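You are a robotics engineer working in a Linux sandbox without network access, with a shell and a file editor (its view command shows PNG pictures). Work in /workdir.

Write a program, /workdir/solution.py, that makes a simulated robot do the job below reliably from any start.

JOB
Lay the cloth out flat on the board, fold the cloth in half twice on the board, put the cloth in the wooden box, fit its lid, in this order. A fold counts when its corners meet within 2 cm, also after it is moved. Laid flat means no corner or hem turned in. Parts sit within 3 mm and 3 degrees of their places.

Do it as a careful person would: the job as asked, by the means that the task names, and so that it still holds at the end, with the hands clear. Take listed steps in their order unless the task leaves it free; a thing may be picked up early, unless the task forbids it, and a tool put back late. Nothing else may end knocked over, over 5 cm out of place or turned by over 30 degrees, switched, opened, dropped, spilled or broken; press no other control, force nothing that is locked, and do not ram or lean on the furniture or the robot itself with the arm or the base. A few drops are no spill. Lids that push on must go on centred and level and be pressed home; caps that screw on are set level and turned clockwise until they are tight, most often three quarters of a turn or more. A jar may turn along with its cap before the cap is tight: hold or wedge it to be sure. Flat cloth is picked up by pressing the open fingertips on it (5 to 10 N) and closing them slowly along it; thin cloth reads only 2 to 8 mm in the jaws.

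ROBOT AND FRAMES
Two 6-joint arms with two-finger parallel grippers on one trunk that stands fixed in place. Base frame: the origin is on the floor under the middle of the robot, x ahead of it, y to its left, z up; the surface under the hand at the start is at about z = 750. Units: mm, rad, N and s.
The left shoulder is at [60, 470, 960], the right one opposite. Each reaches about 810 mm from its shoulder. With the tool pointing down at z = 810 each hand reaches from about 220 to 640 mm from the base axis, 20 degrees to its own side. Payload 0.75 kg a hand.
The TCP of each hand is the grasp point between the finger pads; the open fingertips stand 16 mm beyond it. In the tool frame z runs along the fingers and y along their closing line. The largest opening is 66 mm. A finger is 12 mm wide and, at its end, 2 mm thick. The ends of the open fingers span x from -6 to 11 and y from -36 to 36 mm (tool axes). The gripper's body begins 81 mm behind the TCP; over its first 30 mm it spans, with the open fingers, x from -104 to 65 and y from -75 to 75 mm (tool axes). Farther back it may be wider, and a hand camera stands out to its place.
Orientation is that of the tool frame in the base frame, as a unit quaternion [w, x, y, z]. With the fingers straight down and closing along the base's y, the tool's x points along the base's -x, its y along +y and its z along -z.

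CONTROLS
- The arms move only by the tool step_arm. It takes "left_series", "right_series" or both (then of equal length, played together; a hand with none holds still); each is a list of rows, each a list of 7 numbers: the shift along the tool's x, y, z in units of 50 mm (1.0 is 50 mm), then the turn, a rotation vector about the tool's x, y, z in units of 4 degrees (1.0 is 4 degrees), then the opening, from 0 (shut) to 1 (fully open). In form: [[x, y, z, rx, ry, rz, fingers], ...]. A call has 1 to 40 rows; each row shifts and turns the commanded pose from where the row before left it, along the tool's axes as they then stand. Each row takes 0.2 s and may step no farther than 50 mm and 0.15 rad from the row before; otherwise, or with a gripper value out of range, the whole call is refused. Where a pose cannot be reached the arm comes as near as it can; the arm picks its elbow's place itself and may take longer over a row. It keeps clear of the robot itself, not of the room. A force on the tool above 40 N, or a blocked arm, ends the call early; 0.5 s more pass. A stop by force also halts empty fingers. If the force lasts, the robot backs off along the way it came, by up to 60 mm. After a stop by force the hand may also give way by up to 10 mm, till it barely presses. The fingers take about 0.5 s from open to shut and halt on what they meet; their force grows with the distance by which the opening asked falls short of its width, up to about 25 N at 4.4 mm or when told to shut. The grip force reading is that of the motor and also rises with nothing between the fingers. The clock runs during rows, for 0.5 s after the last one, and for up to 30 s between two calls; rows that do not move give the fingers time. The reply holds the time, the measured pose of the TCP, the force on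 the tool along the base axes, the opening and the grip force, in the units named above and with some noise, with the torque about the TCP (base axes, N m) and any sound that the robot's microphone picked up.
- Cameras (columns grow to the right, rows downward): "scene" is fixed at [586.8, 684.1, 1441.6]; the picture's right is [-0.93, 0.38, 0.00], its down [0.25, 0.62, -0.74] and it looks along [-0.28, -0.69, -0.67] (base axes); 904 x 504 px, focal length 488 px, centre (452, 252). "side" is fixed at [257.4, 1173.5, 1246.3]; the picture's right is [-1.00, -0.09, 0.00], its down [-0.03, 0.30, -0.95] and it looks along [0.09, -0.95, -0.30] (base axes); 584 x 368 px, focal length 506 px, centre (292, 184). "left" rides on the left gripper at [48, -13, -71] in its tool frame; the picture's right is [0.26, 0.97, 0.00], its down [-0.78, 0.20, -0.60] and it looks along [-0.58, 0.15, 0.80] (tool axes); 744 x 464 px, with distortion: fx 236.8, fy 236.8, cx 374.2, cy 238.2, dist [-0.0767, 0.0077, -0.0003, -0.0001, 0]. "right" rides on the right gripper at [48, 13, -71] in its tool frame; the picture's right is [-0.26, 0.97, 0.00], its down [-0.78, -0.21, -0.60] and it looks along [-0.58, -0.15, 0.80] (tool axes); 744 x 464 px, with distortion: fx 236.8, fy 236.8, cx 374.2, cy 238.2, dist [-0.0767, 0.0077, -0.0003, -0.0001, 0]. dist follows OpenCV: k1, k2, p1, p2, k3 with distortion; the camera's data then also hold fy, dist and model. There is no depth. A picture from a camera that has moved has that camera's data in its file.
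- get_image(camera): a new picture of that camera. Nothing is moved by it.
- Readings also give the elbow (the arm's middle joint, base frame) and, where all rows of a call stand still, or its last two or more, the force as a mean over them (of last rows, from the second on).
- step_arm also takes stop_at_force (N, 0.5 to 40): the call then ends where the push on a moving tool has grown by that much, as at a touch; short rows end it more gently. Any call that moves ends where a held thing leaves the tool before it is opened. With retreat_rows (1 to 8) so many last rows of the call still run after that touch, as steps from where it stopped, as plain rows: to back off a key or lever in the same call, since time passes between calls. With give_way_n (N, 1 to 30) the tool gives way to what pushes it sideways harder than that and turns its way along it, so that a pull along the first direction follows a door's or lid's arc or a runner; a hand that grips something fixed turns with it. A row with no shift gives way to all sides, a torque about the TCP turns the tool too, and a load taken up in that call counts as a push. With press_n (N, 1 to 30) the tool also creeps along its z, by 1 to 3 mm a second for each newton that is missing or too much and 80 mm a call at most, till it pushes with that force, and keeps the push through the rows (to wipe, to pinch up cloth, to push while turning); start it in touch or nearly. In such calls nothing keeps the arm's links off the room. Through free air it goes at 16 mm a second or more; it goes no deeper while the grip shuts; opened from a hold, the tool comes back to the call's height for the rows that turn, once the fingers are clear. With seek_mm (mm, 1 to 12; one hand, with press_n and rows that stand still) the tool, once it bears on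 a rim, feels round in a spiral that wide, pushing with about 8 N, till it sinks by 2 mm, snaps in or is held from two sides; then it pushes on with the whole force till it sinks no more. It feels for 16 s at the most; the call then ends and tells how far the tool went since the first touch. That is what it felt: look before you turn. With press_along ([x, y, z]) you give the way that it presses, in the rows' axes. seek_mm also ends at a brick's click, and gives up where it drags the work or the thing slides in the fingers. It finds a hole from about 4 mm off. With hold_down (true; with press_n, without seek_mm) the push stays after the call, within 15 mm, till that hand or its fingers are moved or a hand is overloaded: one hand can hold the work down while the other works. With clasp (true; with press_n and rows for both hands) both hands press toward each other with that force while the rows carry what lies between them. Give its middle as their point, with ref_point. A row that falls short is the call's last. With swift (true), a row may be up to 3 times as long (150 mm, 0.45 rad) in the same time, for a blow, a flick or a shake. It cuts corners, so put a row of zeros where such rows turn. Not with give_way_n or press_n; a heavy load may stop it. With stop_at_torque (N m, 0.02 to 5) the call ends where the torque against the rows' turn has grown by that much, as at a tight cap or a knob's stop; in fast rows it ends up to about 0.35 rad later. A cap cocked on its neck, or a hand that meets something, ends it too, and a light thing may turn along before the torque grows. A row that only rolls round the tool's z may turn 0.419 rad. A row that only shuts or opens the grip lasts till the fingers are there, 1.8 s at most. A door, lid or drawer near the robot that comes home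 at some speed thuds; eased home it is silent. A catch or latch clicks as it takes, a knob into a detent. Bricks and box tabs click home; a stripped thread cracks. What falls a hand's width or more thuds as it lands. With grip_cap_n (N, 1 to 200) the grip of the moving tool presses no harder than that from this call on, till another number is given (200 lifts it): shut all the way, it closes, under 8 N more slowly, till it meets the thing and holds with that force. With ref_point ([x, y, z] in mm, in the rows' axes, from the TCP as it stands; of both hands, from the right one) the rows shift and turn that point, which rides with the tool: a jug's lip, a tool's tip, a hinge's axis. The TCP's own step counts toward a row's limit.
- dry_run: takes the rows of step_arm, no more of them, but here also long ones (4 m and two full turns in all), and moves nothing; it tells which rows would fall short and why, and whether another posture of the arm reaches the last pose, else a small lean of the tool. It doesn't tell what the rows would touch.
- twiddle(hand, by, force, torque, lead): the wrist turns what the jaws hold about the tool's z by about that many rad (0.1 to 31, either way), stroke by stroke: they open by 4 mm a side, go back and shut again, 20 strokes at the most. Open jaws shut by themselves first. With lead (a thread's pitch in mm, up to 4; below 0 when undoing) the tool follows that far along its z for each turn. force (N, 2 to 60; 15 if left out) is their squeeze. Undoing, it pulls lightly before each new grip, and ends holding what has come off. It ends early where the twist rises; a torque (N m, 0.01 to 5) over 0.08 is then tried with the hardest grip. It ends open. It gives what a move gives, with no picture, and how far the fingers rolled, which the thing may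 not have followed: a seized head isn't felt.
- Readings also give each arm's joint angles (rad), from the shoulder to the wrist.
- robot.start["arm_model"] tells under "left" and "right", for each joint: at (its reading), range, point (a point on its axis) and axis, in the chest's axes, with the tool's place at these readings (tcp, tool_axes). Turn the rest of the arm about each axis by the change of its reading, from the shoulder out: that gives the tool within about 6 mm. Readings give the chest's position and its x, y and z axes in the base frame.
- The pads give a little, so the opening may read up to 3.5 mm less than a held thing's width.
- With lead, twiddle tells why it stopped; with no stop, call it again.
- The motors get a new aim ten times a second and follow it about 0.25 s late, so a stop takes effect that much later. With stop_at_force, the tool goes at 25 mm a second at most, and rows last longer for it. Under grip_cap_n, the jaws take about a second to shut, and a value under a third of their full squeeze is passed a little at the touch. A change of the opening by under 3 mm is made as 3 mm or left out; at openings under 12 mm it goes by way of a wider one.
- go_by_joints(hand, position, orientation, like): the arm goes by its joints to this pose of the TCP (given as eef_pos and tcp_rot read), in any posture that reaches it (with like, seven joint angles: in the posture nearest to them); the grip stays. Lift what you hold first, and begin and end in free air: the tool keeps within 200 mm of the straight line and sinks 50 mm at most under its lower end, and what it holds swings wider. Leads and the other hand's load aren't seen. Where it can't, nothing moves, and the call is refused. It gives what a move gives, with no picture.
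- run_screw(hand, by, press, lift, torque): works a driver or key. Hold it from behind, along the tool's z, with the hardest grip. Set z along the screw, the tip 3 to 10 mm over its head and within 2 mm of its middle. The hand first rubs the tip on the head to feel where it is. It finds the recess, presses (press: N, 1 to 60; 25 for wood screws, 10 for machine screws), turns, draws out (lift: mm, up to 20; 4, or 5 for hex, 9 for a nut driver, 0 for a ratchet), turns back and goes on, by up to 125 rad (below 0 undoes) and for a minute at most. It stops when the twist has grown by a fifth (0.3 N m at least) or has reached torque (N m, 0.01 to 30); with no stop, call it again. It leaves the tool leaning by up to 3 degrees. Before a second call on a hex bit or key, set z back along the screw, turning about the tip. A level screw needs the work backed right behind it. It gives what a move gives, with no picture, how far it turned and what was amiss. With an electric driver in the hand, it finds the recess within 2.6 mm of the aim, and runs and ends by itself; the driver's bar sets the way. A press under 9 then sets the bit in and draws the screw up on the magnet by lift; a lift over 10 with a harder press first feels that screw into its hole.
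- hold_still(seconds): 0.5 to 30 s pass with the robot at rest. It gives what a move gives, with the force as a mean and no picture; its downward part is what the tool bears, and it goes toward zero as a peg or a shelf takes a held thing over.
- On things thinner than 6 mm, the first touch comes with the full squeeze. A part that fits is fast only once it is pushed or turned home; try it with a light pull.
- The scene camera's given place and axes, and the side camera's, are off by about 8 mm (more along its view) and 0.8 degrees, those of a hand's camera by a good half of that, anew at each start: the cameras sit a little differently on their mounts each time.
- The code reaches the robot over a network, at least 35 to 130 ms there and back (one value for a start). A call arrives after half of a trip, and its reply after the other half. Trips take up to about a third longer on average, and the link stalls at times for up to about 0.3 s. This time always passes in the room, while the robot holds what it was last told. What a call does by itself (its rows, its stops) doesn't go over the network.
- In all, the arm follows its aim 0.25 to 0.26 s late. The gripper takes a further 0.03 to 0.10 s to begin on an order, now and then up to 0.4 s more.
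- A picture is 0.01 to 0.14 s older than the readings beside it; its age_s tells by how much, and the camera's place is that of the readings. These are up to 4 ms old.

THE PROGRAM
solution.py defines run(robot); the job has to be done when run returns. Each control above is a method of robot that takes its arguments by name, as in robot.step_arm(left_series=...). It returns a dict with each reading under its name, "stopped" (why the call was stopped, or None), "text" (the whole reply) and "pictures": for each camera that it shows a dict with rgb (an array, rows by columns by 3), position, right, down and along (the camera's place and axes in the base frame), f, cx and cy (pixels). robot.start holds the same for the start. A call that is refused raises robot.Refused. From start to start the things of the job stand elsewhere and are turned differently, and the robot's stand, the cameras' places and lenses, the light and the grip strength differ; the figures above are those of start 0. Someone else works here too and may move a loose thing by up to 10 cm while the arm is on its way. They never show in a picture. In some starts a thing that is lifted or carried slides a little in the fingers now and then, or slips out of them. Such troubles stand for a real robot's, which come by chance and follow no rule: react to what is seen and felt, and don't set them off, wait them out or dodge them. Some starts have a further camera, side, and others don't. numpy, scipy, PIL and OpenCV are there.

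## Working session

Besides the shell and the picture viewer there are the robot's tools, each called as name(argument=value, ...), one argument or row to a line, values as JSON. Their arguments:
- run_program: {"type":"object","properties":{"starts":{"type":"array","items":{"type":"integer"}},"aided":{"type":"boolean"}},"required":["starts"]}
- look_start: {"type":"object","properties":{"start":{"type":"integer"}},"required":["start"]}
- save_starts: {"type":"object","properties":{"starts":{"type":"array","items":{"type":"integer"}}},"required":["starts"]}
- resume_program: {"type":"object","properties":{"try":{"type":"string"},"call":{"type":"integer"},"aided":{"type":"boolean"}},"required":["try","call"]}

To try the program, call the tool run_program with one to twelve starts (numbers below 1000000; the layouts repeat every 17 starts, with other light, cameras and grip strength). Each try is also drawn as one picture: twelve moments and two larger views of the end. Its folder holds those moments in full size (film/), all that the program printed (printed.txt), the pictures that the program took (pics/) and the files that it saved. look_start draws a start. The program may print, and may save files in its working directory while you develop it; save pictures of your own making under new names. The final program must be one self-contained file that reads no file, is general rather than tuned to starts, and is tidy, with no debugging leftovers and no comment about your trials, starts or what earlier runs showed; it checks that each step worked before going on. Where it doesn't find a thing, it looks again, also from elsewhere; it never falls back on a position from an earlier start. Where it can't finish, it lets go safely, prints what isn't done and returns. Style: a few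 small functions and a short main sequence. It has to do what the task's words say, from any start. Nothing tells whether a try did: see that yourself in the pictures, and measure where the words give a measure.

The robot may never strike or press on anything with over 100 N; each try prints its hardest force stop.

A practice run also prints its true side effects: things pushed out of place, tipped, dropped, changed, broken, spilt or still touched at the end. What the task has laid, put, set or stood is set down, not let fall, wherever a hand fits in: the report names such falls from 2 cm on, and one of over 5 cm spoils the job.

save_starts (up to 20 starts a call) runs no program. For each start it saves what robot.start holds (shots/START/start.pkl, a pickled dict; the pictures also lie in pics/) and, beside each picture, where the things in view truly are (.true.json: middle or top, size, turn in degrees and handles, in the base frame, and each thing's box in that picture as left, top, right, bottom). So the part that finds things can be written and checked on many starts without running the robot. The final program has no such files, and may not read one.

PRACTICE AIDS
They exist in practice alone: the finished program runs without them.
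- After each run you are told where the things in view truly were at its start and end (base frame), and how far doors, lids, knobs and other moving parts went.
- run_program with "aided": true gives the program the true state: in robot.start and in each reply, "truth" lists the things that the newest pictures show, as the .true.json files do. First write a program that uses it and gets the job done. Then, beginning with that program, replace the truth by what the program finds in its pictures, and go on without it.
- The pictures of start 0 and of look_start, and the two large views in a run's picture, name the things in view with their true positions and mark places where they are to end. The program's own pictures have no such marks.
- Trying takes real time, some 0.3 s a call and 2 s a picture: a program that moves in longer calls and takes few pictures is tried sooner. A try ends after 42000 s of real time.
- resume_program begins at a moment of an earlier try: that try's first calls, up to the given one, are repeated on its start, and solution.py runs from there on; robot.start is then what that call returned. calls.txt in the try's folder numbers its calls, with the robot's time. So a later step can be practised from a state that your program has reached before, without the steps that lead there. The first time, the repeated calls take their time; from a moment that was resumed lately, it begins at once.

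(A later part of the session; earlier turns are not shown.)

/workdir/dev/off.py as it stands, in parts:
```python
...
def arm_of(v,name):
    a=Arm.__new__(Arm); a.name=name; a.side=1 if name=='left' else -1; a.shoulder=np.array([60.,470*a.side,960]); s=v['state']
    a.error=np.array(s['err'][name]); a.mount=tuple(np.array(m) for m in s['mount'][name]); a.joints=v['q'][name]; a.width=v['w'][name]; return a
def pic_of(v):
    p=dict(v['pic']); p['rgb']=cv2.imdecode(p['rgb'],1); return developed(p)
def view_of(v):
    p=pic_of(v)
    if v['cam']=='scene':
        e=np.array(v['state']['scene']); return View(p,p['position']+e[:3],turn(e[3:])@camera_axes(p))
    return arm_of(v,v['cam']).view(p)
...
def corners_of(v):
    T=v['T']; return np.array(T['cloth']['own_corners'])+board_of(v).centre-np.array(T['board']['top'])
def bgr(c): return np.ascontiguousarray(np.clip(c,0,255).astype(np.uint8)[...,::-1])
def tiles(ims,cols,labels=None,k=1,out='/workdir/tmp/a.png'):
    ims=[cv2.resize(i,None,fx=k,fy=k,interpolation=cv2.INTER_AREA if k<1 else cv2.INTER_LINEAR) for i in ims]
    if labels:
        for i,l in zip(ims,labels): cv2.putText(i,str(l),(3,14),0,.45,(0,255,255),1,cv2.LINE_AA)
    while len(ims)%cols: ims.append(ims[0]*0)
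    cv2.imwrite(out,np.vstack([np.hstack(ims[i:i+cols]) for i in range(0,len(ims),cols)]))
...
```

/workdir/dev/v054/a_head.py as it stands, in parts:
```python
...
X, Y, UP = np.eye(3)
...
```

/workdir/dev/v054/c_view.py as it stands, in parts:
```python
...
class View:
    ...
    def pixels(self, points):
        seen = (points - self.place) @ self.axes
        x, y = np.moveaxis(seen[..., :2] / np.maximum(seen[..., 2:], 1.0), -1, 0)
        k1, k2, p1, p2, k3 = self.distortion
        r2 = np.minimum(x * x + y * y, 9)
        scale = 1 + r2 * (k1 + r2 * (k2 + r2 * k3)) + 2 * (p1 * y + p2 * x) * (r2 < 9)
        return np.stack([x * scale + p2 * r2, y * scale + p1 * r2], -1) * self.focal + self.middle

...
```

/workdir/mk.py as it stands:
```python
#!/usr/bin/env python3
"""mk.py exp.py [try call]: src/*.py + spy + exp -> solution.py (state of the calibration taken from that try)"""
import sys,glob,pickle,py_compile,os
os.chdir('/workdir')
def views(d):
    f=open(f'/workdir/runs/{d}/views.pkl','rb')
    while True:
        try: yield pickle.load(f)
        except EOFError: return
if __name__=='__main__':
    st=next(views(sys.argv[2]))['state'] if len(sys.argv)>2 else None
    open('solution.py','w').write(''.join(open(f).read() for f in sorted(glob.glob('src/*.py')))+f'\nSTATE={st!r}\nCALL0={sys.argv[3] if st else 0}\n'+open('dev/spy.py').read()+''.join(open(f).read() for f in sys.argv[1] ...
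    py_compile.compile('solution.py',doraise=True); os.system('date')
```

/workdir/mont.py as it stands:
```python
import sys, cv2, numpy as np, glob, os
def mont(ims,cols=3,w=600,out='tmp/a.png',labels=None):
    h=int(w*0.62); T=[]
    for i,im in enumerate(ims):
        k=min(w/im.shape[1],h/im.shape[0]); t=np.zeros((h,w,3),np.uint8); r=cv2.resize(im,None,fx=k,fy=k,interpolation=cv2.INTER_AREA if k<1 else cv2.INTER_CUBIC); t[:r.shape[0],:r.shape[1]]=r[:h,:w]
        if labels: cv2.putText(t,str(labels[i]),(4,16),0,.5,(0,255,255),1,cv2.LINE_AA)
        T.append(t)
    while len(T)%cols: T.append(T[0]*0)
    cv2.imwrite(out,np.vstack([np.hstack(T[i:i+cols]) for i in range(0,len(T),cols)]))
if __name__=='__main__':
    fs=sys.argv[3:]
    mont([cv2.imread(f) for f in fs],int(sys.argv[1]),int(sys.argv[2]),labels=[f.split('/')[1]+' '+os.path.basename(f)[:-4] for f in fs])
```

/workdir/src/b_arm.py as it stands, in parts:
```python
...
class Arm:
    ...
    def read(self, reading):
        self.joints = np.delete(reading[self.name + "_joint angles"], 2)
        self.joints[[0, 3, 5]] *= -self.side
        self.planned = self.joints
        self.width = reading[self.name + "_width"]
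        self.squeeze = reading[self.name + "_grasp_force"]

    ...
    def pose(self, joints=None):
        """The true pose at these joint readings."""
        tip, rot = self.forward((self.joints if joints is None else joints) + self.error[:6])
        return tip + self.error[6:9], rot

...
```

View /workdir/tmp/a.png

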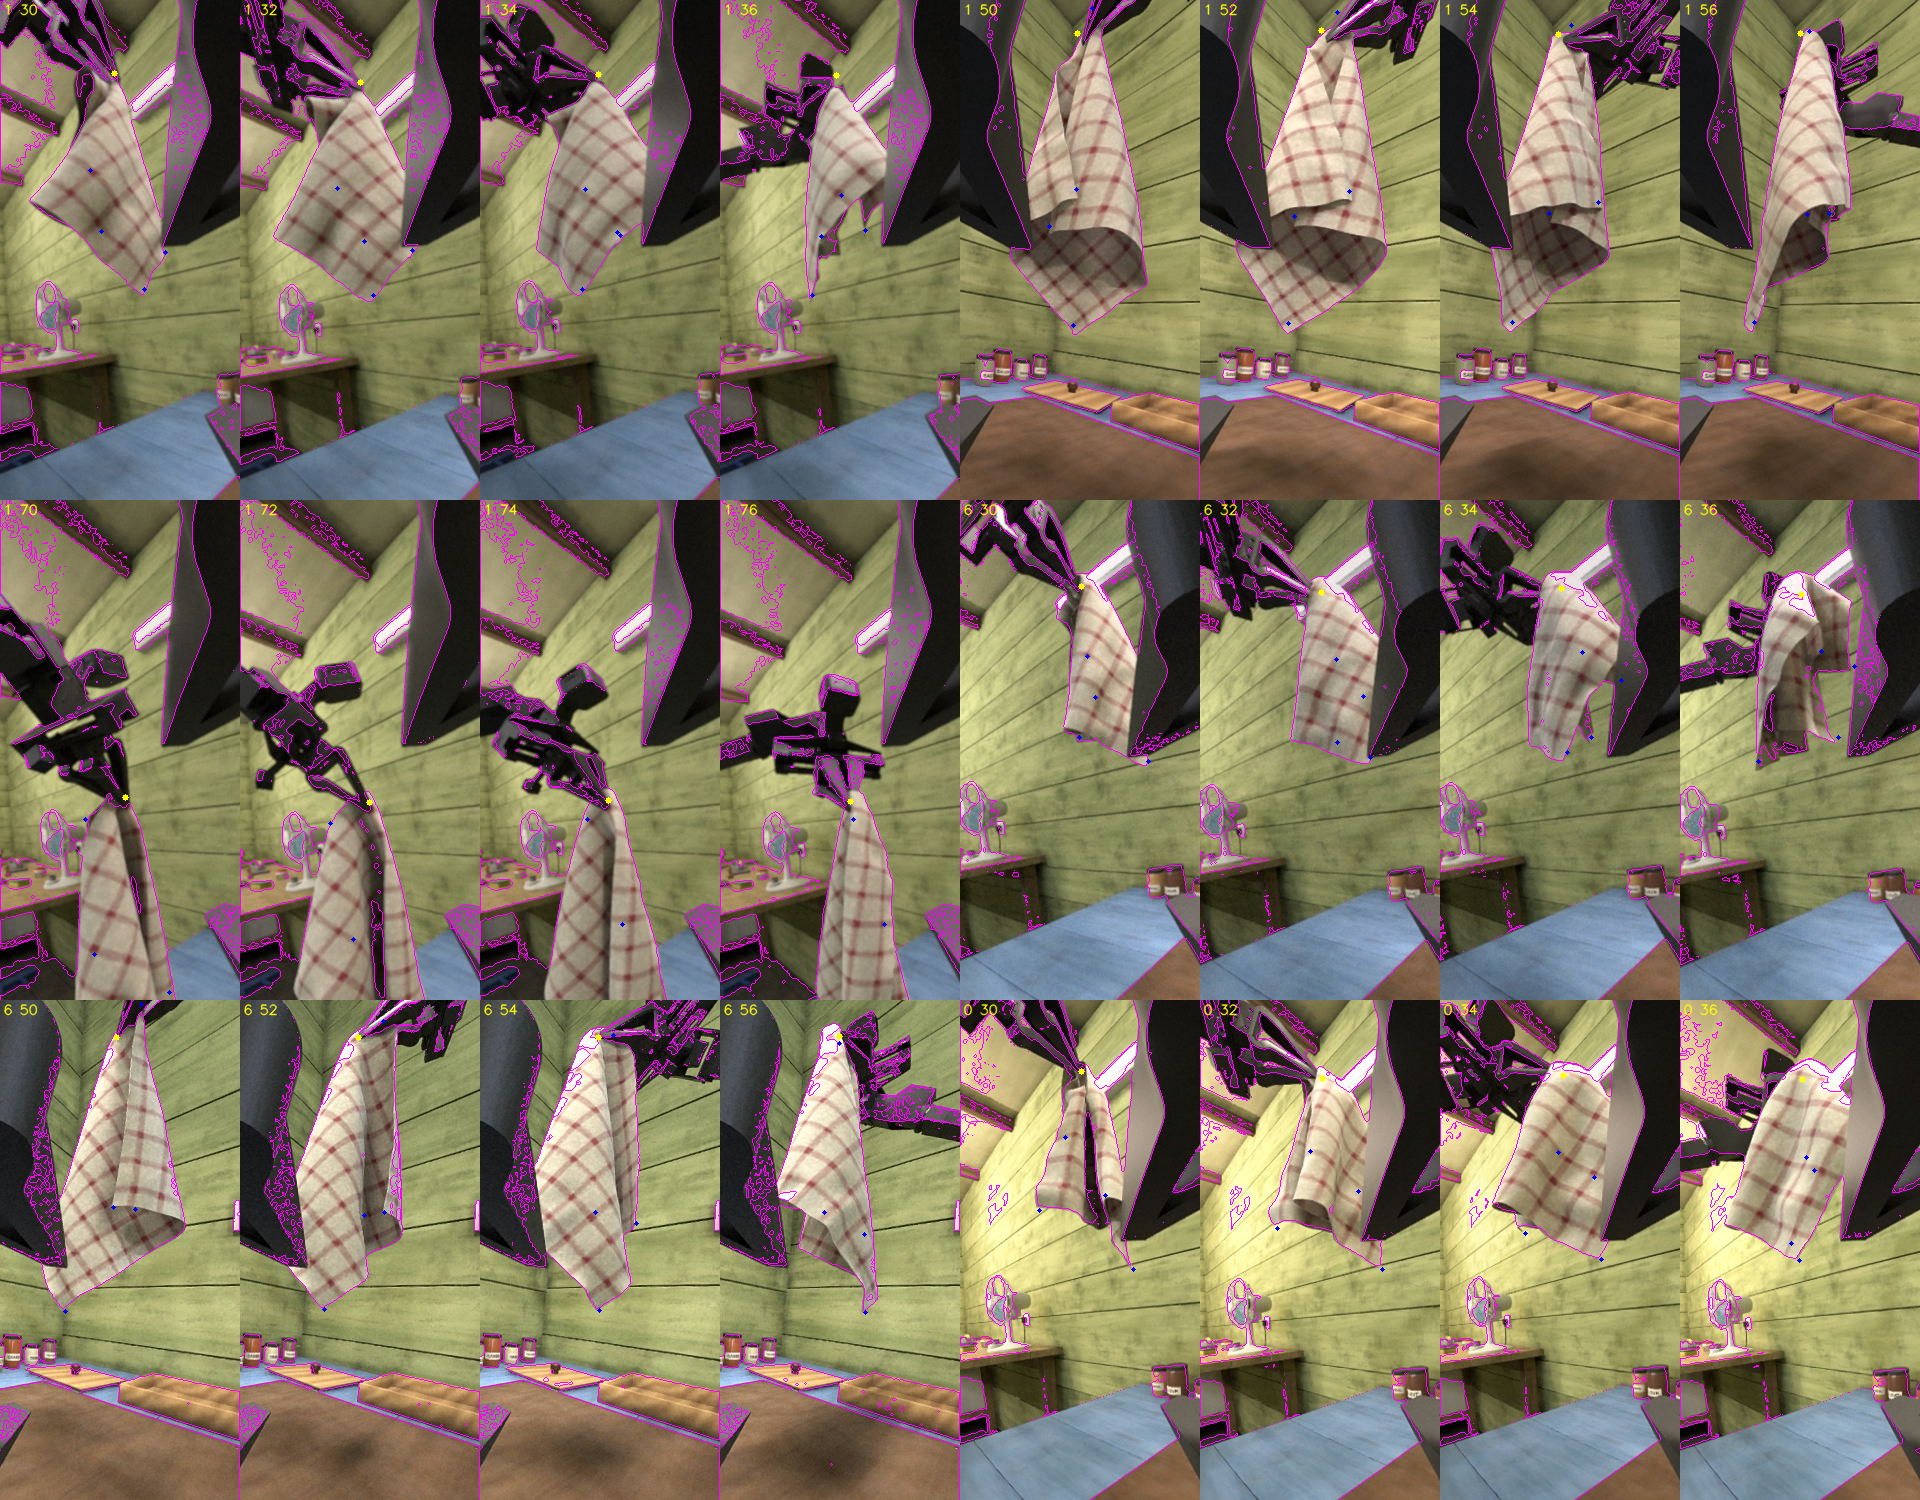

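```bash
cd /workdir; python3 - <<'E'
exec(open('/workdir/dev/off.py').read())
ims=[];L=[]
for d in [f'056_start{s}' for s in (1,2,6,12)]+['058_start1']:
  for v in mk.views(d):
    if v['cam']=='scene' and v['n']>60:
      a,b=(arm_of(v,n).pose()[0] for n in ('left','right'))
      if abs(a[2]-b[2])<30:
        print(d,v['n'],(corners_of(v)-(a+b)/2).round().astype(int).tolist()); ims.append(bgr(cv2.getRectSubPix(pic_of(v)['rgb'],(200,220),tuple(view_of(v).pixels((a+b)/2-UP*110))))); L.append(d)
tiles(ims,5,L,1.7)
E
```

```text
056_start1 69 [[2, 46, -172], [1, -157, 15], [-24, -5, -242], [-21, 150, 3]]
056_start2 69 [[-23, 64, -128], [2, -158, 17], [-119, -28, -219], [-21, 134, 14]]
056_start6 69 [[5, 56, -184], [-8, -153, 25], [-20, -36, -234], [-11, 148, 7]]
056_start12 69 [[-13, 61, -156], [0, -158, 15], [-47, -4, -232], [-27, 163, 6]]
058_start1 66 [[-6, 57, -174], [0, -157, 22], [16, -26, -247], [52, 162, -52]]
```

View /workdir/tmp/a.png

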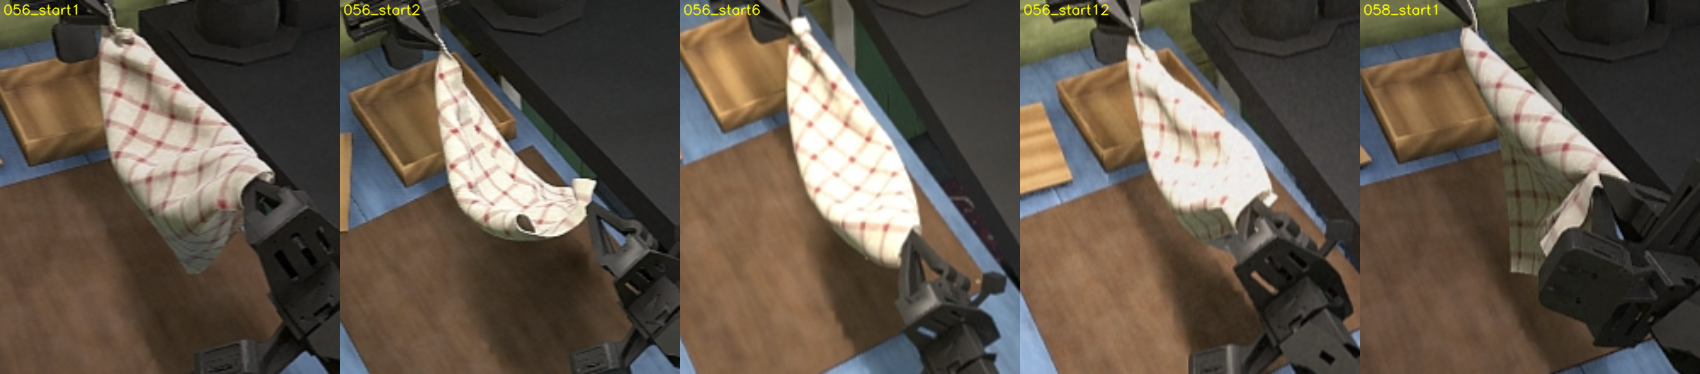

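```bash
cd /workdir && wc -l src/*.py && cat src/a_head.py src/b_arm.py src/c_view.py
```

```text
   82 src/a_head.py
  130 src/b_arm.py
  131 src/c_view.py
  156 src/d_rig.py
  103 src/e_sight.py
  233 src/f_cloth.py
   90 src/g_fold.py
  107 src/h_box.py
   50 src/i_main.py
 1082 total
"""Spread a cloth on the board, fold it twice, put it in the wooden box and fit the lid.

Lengths are in mm and angles in rad, in the base frame. A hand's pose is the point between
its fingertips and the tool's rotation matrix.
"""
from collections import namedtuple
from contextlib import contextmanager, suppress
from itertools import combinations, permutations, product, zip_longest

import cv2
import numpy as np
from scipy import ndimage
from scipy.optimize import least_squares
from scipy.spatial.transform import Rotation
from scipy.special import expit

BOARD, BOARD_HEIGHT = 420.0, 6.0
CLOTH, BITE, NEARLY_OPEN = 315.0, 21.0, .78
BOX, BOX_HEIGHT, BOX_DEPTH = 216.0, 45.0, 39.0
LID_HEIGHT, LID_PLATE, KNOB = 14.0, 7.0, 28.0
UPPER_ARM, FOREARM, HAND, FINGER = np.array([59.55, 0.0, 300.0]), 300.0, 215.7, 16.0
X, Y, UP = np.eye(3)
DEG, QUARTER = np.pi / 180, np.pi / 2

Square = namedtuple("Square", "centre yaw")
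Corner = namedtuple("Corner", "place inward chance", defaults=(1.0,))
Step = namedtuple("Step", "tip rot opening", defaults=(None, None, None))


class Trouble(Exception):
    """A step could not be done as planned."""


# ---------------------------------------------------------------- geometry

def turn(vector):
    return cv2.Rodrigues(np.asarray(vector, float))[0]


def turn_between(first, second):
    return Rotation.from_matrix(first.T @ second).as_rotvec()


def length(vectors):
    return np.linalg.norm(vectors, axis=-1)


def mix(first, second, share):
    return first + (second - first) * share


def heading(angle):
    return np.array([np.cos(angle), np.sin(angle), 0.0])


def bearing(vector):
    return np.arctan2(vector[1], vector[0])


def wrap(angle, period=2 * np.pi):
    return (angle + period / 2) % period - period / 2


def place_on(square, ahead, left, up=0.0):
    """A point given from the middle of a square, along its sides."""
    return square.centre + turn(UP * square.yaw) @ np.array([ahead, left, up], float)


def off_centre(square, points):
    """How far points lie from the middle of a square, along whichever of its sides that is farther."""
    return abs((points - square.centre) @ turn(UP * square.yaw))[..., :2].max(-1)


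def shifted(steps, shift):
    return {arm: Step(step.tip + shift, step.rot) for arm, step in steps.items()}


def pointing(yaw, lean=0.0):
    """Fingers down with the camera facing yaw, and the fingertips leant that way."""
    return turn(UP * yaw) @ turn(-Y * lean) @ np.diag([-1.0, 1.0, -1.0])


# ---------------------------------------------------------------- arms

class Arm:
    """Kinematics of one arm, with the errors of its joints, its foot and its camera."""

    SPREAD = np.r_[np.array([1, .5, .5, 3, 3, 4]) * DEG, 6, 4, 3, 6, 6, 6, [.5 * DEG] * 3, .01, 2, 2]
    BODY = np.array([(x, y * side, z) for side in (1, -1) for x, y, z in (
        (0, 40, 0), (0, 68, -80), (-30, 76, -97), (30, 76, -97), (-104, 25, -100), (68, 25, -90))])

    def __init__(self, name, reading):
        self.name, self.side = name, 1 if name == "left" else -1
        self.shoulder = np.array([60.0, 470.0 * self.side, 960.0])
        self.error = np.zeros(len(self.SPREAD))
        self.read(reading)
        self.aim, self.opening = None, 1.0
        self.goal = Step(*self.pose())
        picture = reading["pictures"][name]
        self.mount = (self.goal.rot.T @ (picture["position"] - self.goal.tip),
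                      self.goal.rot.T @ camera_axes(picture))

    def read(self, reading):
        self.joints = np.delete(reading[self.name + "_joint angles"], 2)
        self.joints[[0, 3, 5]] *= -self.side
        self.planned = self.joints
        self.width = reading[self.name + "_width"]
        self.squeeze = reading[self.name + "_grasp_force"]

    @property
    def holding(self):
        return self.opening == 0 and self.width > .7

    def forward(self, q):
        upper = turn(UP * q[0]) @ turn(Y * q[1])
        fore = upper @ turn(Y * (q[2] - QUARTER))
        rot = fore @ turn(X * q[3]) @ turn(Y * q[4]) @ turn(X * q[5]) @ turn(Y * QUARTER)
        return self.shoulder + upper @ UPPER_ARM + fore[:, 0] * FOREARM + rot[:, 2] * HAND, rot

    def pose(self, joints=None):
        """The true pose at these joint readings."""
        tip, rot = self.forward((self.joints if joints is None else joints) + self.error[:6])
        return tip + self.error[6:9], rot

    def solve(self, tip, rot):
        """The joint readings at a true pose; NaN where it is too far."""
        wrist = tip - self.error[6:9] - rot[:, 2] * HAND - self.shoulder
        out, far, upper = length(wrist[:2]), length(wrist), length(UPPER_ARM)
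        if far > upper + FOREARM:
            return np.full(6, np.nan)
        lean = np.arctan2(out, wrist[2])
        lean -= np.arccos((upper ** 2 + far ** 2 - FOREARM ** 2) / (2 * upper * far))
        dip = np.arctan2(upper * np.cos(lean) - wrist[2], out - upper * np.sin(lean))
        lean -= np.arctan2(UPPER_ARM[0], UPPER_ARM[2])
        m = (turn(UP * bearing(wrist)) @ turn(Y * dip)).T @ rot @ turn(-Y * QUARTER)
        return np.array([bearing(wrist), lean, dip - lean + QUARTER, np.arctan2(m[1, 0], -m[2, 0]),
                         np.arccos(m[0, 0]), np.arctan2(m[0, 1], m[0, 2])]) - self.error[:6]

    def reaches(self, tip, rot):
        """Whether the joints allow a pose and the hand keeps off the robot's base plate."""
        q = self.solve(tip, rot)
        body = tip + self.BODY @ rot.T
        over_plate = (body[:, 0] < 178) & (abs(body[:, 1]) < 660) & (body[:, 2] < 852)
        return bool(q[1] < 1.19 and .55 < q[2] < 2.9 and abs(q[3]) < 2.9 and .25 < q[4] < 2.12
                    and abs(q[5]) < 2.95 and not over_plate.any())

    def step_to(self, tip, rot, opening=None, back=0.0):
        """A step to this pose, or back from it along the fingers, which lean as far as the arm's reach asks."""
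        axis = heading(bearing(tip - self.shoulder) - QUARTER)
        for angle in sorted(np.arange(-30, 76, 3) * DEG, key=abs):
            leant = turn(axis * angle) @ rot
            if self.reaches(tip - leant[:, 2] * back, leant):
                return Step(tip - leant[:, 2] * back, leant, opening)
        raise Trouble(f"the {self.name} hand does not reach {np.round(tip)}")

    def level_step(self, tip, yaw, opening, slack=0, least=0):
        """A step to tip with both fingertips level, facing within slack degrees of yaw; or None."""
        leans = range(least or -36, 46, 3)
        for lean, off in sorted(product(leans, range(-slack, slack + 1, 10)),
                                key=lambda choice: abs(choice[0] - 5) + abs(choice[1])):
            rot = pointing(yaw + off * DEG, lean * DEG)
            if all(self.reaches(tip + UP * up, rot) for up in (-8, 60)):
                return Step(tip, rot, opening)
        return None

    @staticmethod
    def lag(joints, motion):
        """How far friction and weight keep the joints behind their aim in a motion."""
        forward = np.array([.15, -.1 - .5 * joints[1], .13, .2, .13, .2])
        backward = -np.array([.15, 1.34 + 1.3 * joints[1], .9, .2, .35, .2])
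        return mix(backward, forward, np.clip(.5 + motion / (.3 * DEG), 0, 1)) * DEG

    def rows(self, aims):
        """The rows of step_arm that lead through these joint angles."""
        poses = [self.forward(aim) for aim in aims]
        return np.array([[*(b - a - (b_rot - a_rot)[:, 2] * FINGER) @ a_rot / 50,
                          *turn_between(a_rot, b_rot) / (4 * DEG), self.opening]
                         for (a, a_rot), (b, b_rot) in zip(poses, poses[1:])])

    def rows_needed(self, step, speed):
        if step.tip is None:
            return 1
        rows = self.rows(np.linspace(self.planned, self.solve(step.tip, step.rot), 7))
        return int(6 * max(length(rows[:, :3]).max() * 250 / speed, length(rows[:, 3:6]).max() / 1.9) + 1.6)

    def rows_to(self, step, count):
        """Make a step the new goal. Gives its rows, which take up the lag as early as they can."""
        opening, aims = self.opening, [self.aim] * (count + 1)
        self.opening = opening if step.opening is None else step.opening
        if step.tip is not None:
            start, self.planned, self.goal = self.planned, self.solve(step.tip, step.rot), step
            lags = self.aim - start, self.lag(self.planned, self.planned - start)
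            for ramp in range(1, count + 1):
                aims = np.linspace(start, self.planned, count + 1)
                aims += mix(*lags, np.minimum(np.arange(count + 1) / ramp, 1)[:, None])
                if (length(self.rows(aims)[:, :6].reshape(-1, 2, 3)) < (1, 2.14)).all():
                    break
        self.aim, rows = aims[-1], self.rows(aims)
        rows[:, 6] = np.linspace(opening, self.opening, count + 1)[1:]
        return rows.tolist()

    def view(self, picture, joints=None):
        """A picture of this hand's camera, placed where the camera truly is."""
        tip, rot = self.pose(joints)
        place, axes = self.mount
        place = place + self.error[9:12]
        edges = [np.cross(Y, 12 * X - place)]
        edges += [np.cross([24, 0, 60], [8, 29 * side, 0] - place) * side for side in (1, -1)]
        return View(picture, tip + rot @ place, rot @ turn(self.error[12:15]) @ axes, self.error[15:],
                    rot @ np.transpose(edges))


# ---------------------------------------------------------------- pictures

def camera_axes(picture):
    axes = np.column_stack([picture[key] for key in ("right", "down", "along")])
    return Rotation.from_matrix(axes).as_matrix()


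def developed(picture):
    return dict(picture, smooth=cv2.GaussianBlur(picture["rgb"].astype(np.float32), (0, 0), .7) + 4)


def warmth(colours):
    """Clearly positive on wood and on the board, clearly negative on the blue table."""
    return np.log(colours[..., 0] / colours[..., 2])


class View:
    """A picture with the place, axes and lens of its camera."""

    def __init__(self, picture, place, axes, lens_error=(0, 0, 0), fingers=-np.outer(UP, [1, 1, 1])):
        self.image, self.place, self.axes, self.fingers = picture["smooth"], place, axes, fingers
        self.focal = np.array([picture["f"], picture.get("fy", picture["f"])]) * (1 + lens_error[0])
        self.middle = np.array([picture["cx"], picture["cy"]]) - .5 + lens_error[1:]
        self.distortion = np.array(picture.get("dist", np.zeros(5)), float)

    def pixels(self, points):
        seen = (points - self.place) @ self.axes
        x, y = np.moveaxis(seen[..., :2] / np.maximum(seen[..., 2:], 1.0), -1, 0)
        k1, k2, p1, p2, k3 = self.distortion
        r2 = np.minimum(x * x + y * y, 9)
        scale = 1 + r2 * (k1 + r2 * (k2 + r2 * k3)) + 2 * (p1 * y + p2 * x) * (r2 < 9)
        return np.stack([x * scale + p2 * r2, y * scale + p1 * r2], -1) * self.focal + self.middle

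    def colours(self, pixels):
        """Colours at a 2-D array of pixels; black outside the picture."""
        pixels = np.clip(pixels, -9, 4000).astype(np.float32)
        return cv2.remap(self.image, pixels, None, cv2.INTER_LINEAR, borderValue=(4, 4, 4))

    def shows(self, points):
        """Whether points are in the picture, and before the open fingers or between them."""
        pixels = self.pixels(points)
        inside = (pixels > 2) & (pixels < np.array(self.image.shape[1::-1]) - 3)
        free = (points - self.place) @ self.fingers > 0
        return inside.all(-1) & (free[..., 0] | free[..., 1:].all(-1))


def slab_outline(square, size, height, eye):
    """Points on the outline of a square slab as seen from eye, and the outline's direction there."""
    points, ways = [], []
    for out in (heading(square.yaw + k * QUARTER) for k in range(4)):
        middle, way = square.centre + out * size / 2, np.cross(UP, out)
        middle = middle - UP * height * ((eye - middle) @ out > 0)
        points += [middle + way * size * share for share in np.linspace(-.46, .46, 24)]
        ways += [way] * 24
    return np.array(points), np.array(ways)


def find_edges(view, points, ways, reach):
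    """Where brown first gives way to blue across an expected outline: found, pixels, normals."""
    pixels = view.pixels(points)
    along = view.pixels(points + ways) - pixels
    normals = along[:, ::-1] * [-1, 1] / (length(along)[:, None] + 1e-9)
    offsets = np.arange(-reach - 3, reach + 3.1, .5)
    colours = view.colours(pixels[:, None] + offsets[:, None] * normals[:, None])
    warm, tint = warmth(colours), colours[..., 0] - colours[..., 2]
    crossing = (warm[:, :-12] > .3) & (warm[:, 12:] < -.17)
    crossing &= np.arange(crossing.shape[1]) < crossing.argmax(1)[:, None] + 12
    fall = (tint[:, 4:-8] - tint[:, 8:-4]) * crossing
    first = fall.argmax(1)
    profile = np.take_along_axis(tint, first[:, None] + np.arange(13), 1)
    brown = np.clip((profile - profile[:, -1:]) / (profile[:, :1] - profile[:, -1:] + 1e-6), 0, 1)
    shift = offsets[first] + (brown.sum(1) - .5) / 2
    return fall.max(1) > 3, pixels + shift[:, None] * normals, normals


def fit_outlines(model, size, reaches, extra=lambda: ()):
    """Fit the size unknowns of model, which gives (view, points, ways) for each picture.

    The unknowns are in units of their expected spread. Gives them and the edge points that agree.
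    """
    def misses(x):
        return np.concatenate([((view.pixels(points) - pixels) * normals).sum(1)[found]
                               for (view, points, _), (found, pixels, normals) in zip(model(x), edges)])

    def cost(x):
        miss = misses(x) * 8 / reach
        return np.r_[np.sign(miss) * np.sqrt(np.log1p(miss ** 2)), extra(), x]

    x = np.zeros(size)
    for reach in reaches:
        edges = [find_edges(*outline, reach) for outline in model(x)]
        x = least_squares(cost, x, max_nfev=12).x
    return x, int((abs(misses(x)) < 1.5).sum())


def ground(centre, yaw, half, pitch):
    """A level grid of points; its first index runs along yaw and its second to the left of that."""
    line = np.arange(-half, half + 1, pitch, dtype=float)
    return centre + line[:, None, None] * heading(yaw) + line[:, None] * heading(yaw + QUARTER)


def find_square(view, around, half, size, allowed=lambda points: True):
    """The square of this size that is most brown within and most blue around, and its score."""
    best, inner = (-np.inf, None), int(size / 5) | 1
    for yaw in np.arange(0, 90, 3) * DEG:
        points = ground(around, yaw, half, 5)
        colours = view.colours(view.pixels(points))
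        brown = (warmth(colours) > .3) & (colours[..., 0] > 1.12 * colours[..., 1]) & allowed(points)
        blue = (warmth(colours) < -.17).astype(float)
        rim = [ndimage.uniform_filter(blue, n) * n * n for n in (inner + 6, inner)]
        score = ndimage.uniform_filter(brown - blue, inner) + .5 * (rim[0] - rim[1]) / (12 * inner + 36)
        if score.max() > best[0]:
            best = score.max(), Square(points.reshape(-1, 3)[score.argmax()], yaw)
    return best


def fingertip_pixels(views, expected):
    """The inner end of each open finger: the peak of what stays colourless in all these pictures."""
    colour = np.mean([np.ptp(view.image, axis=2) for view in views], 0)
    parts = ndimage.label(colour < .45 * np.median(colour[:150]))[0]
    across = (expected[1] - expected[0]) / length(expected[1] - expected[0])
    found = []
    for (column, row), inward in zip(expected.astype(int) - 45, (across, -across)):
        window = parts[row:row + 90, column:column + 90]
        finger = np.argwhere(window == np.bincount(window.ravel(), minlength=2)[1:].argmax() + 1)[:, ::-1]
        if not len(finger):
            return None
        found.append(finger[(finger @ (across[::-1] * [1, -1] + .7 * inward)).argmax()] + (column, row))
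    return np.array(found)
```

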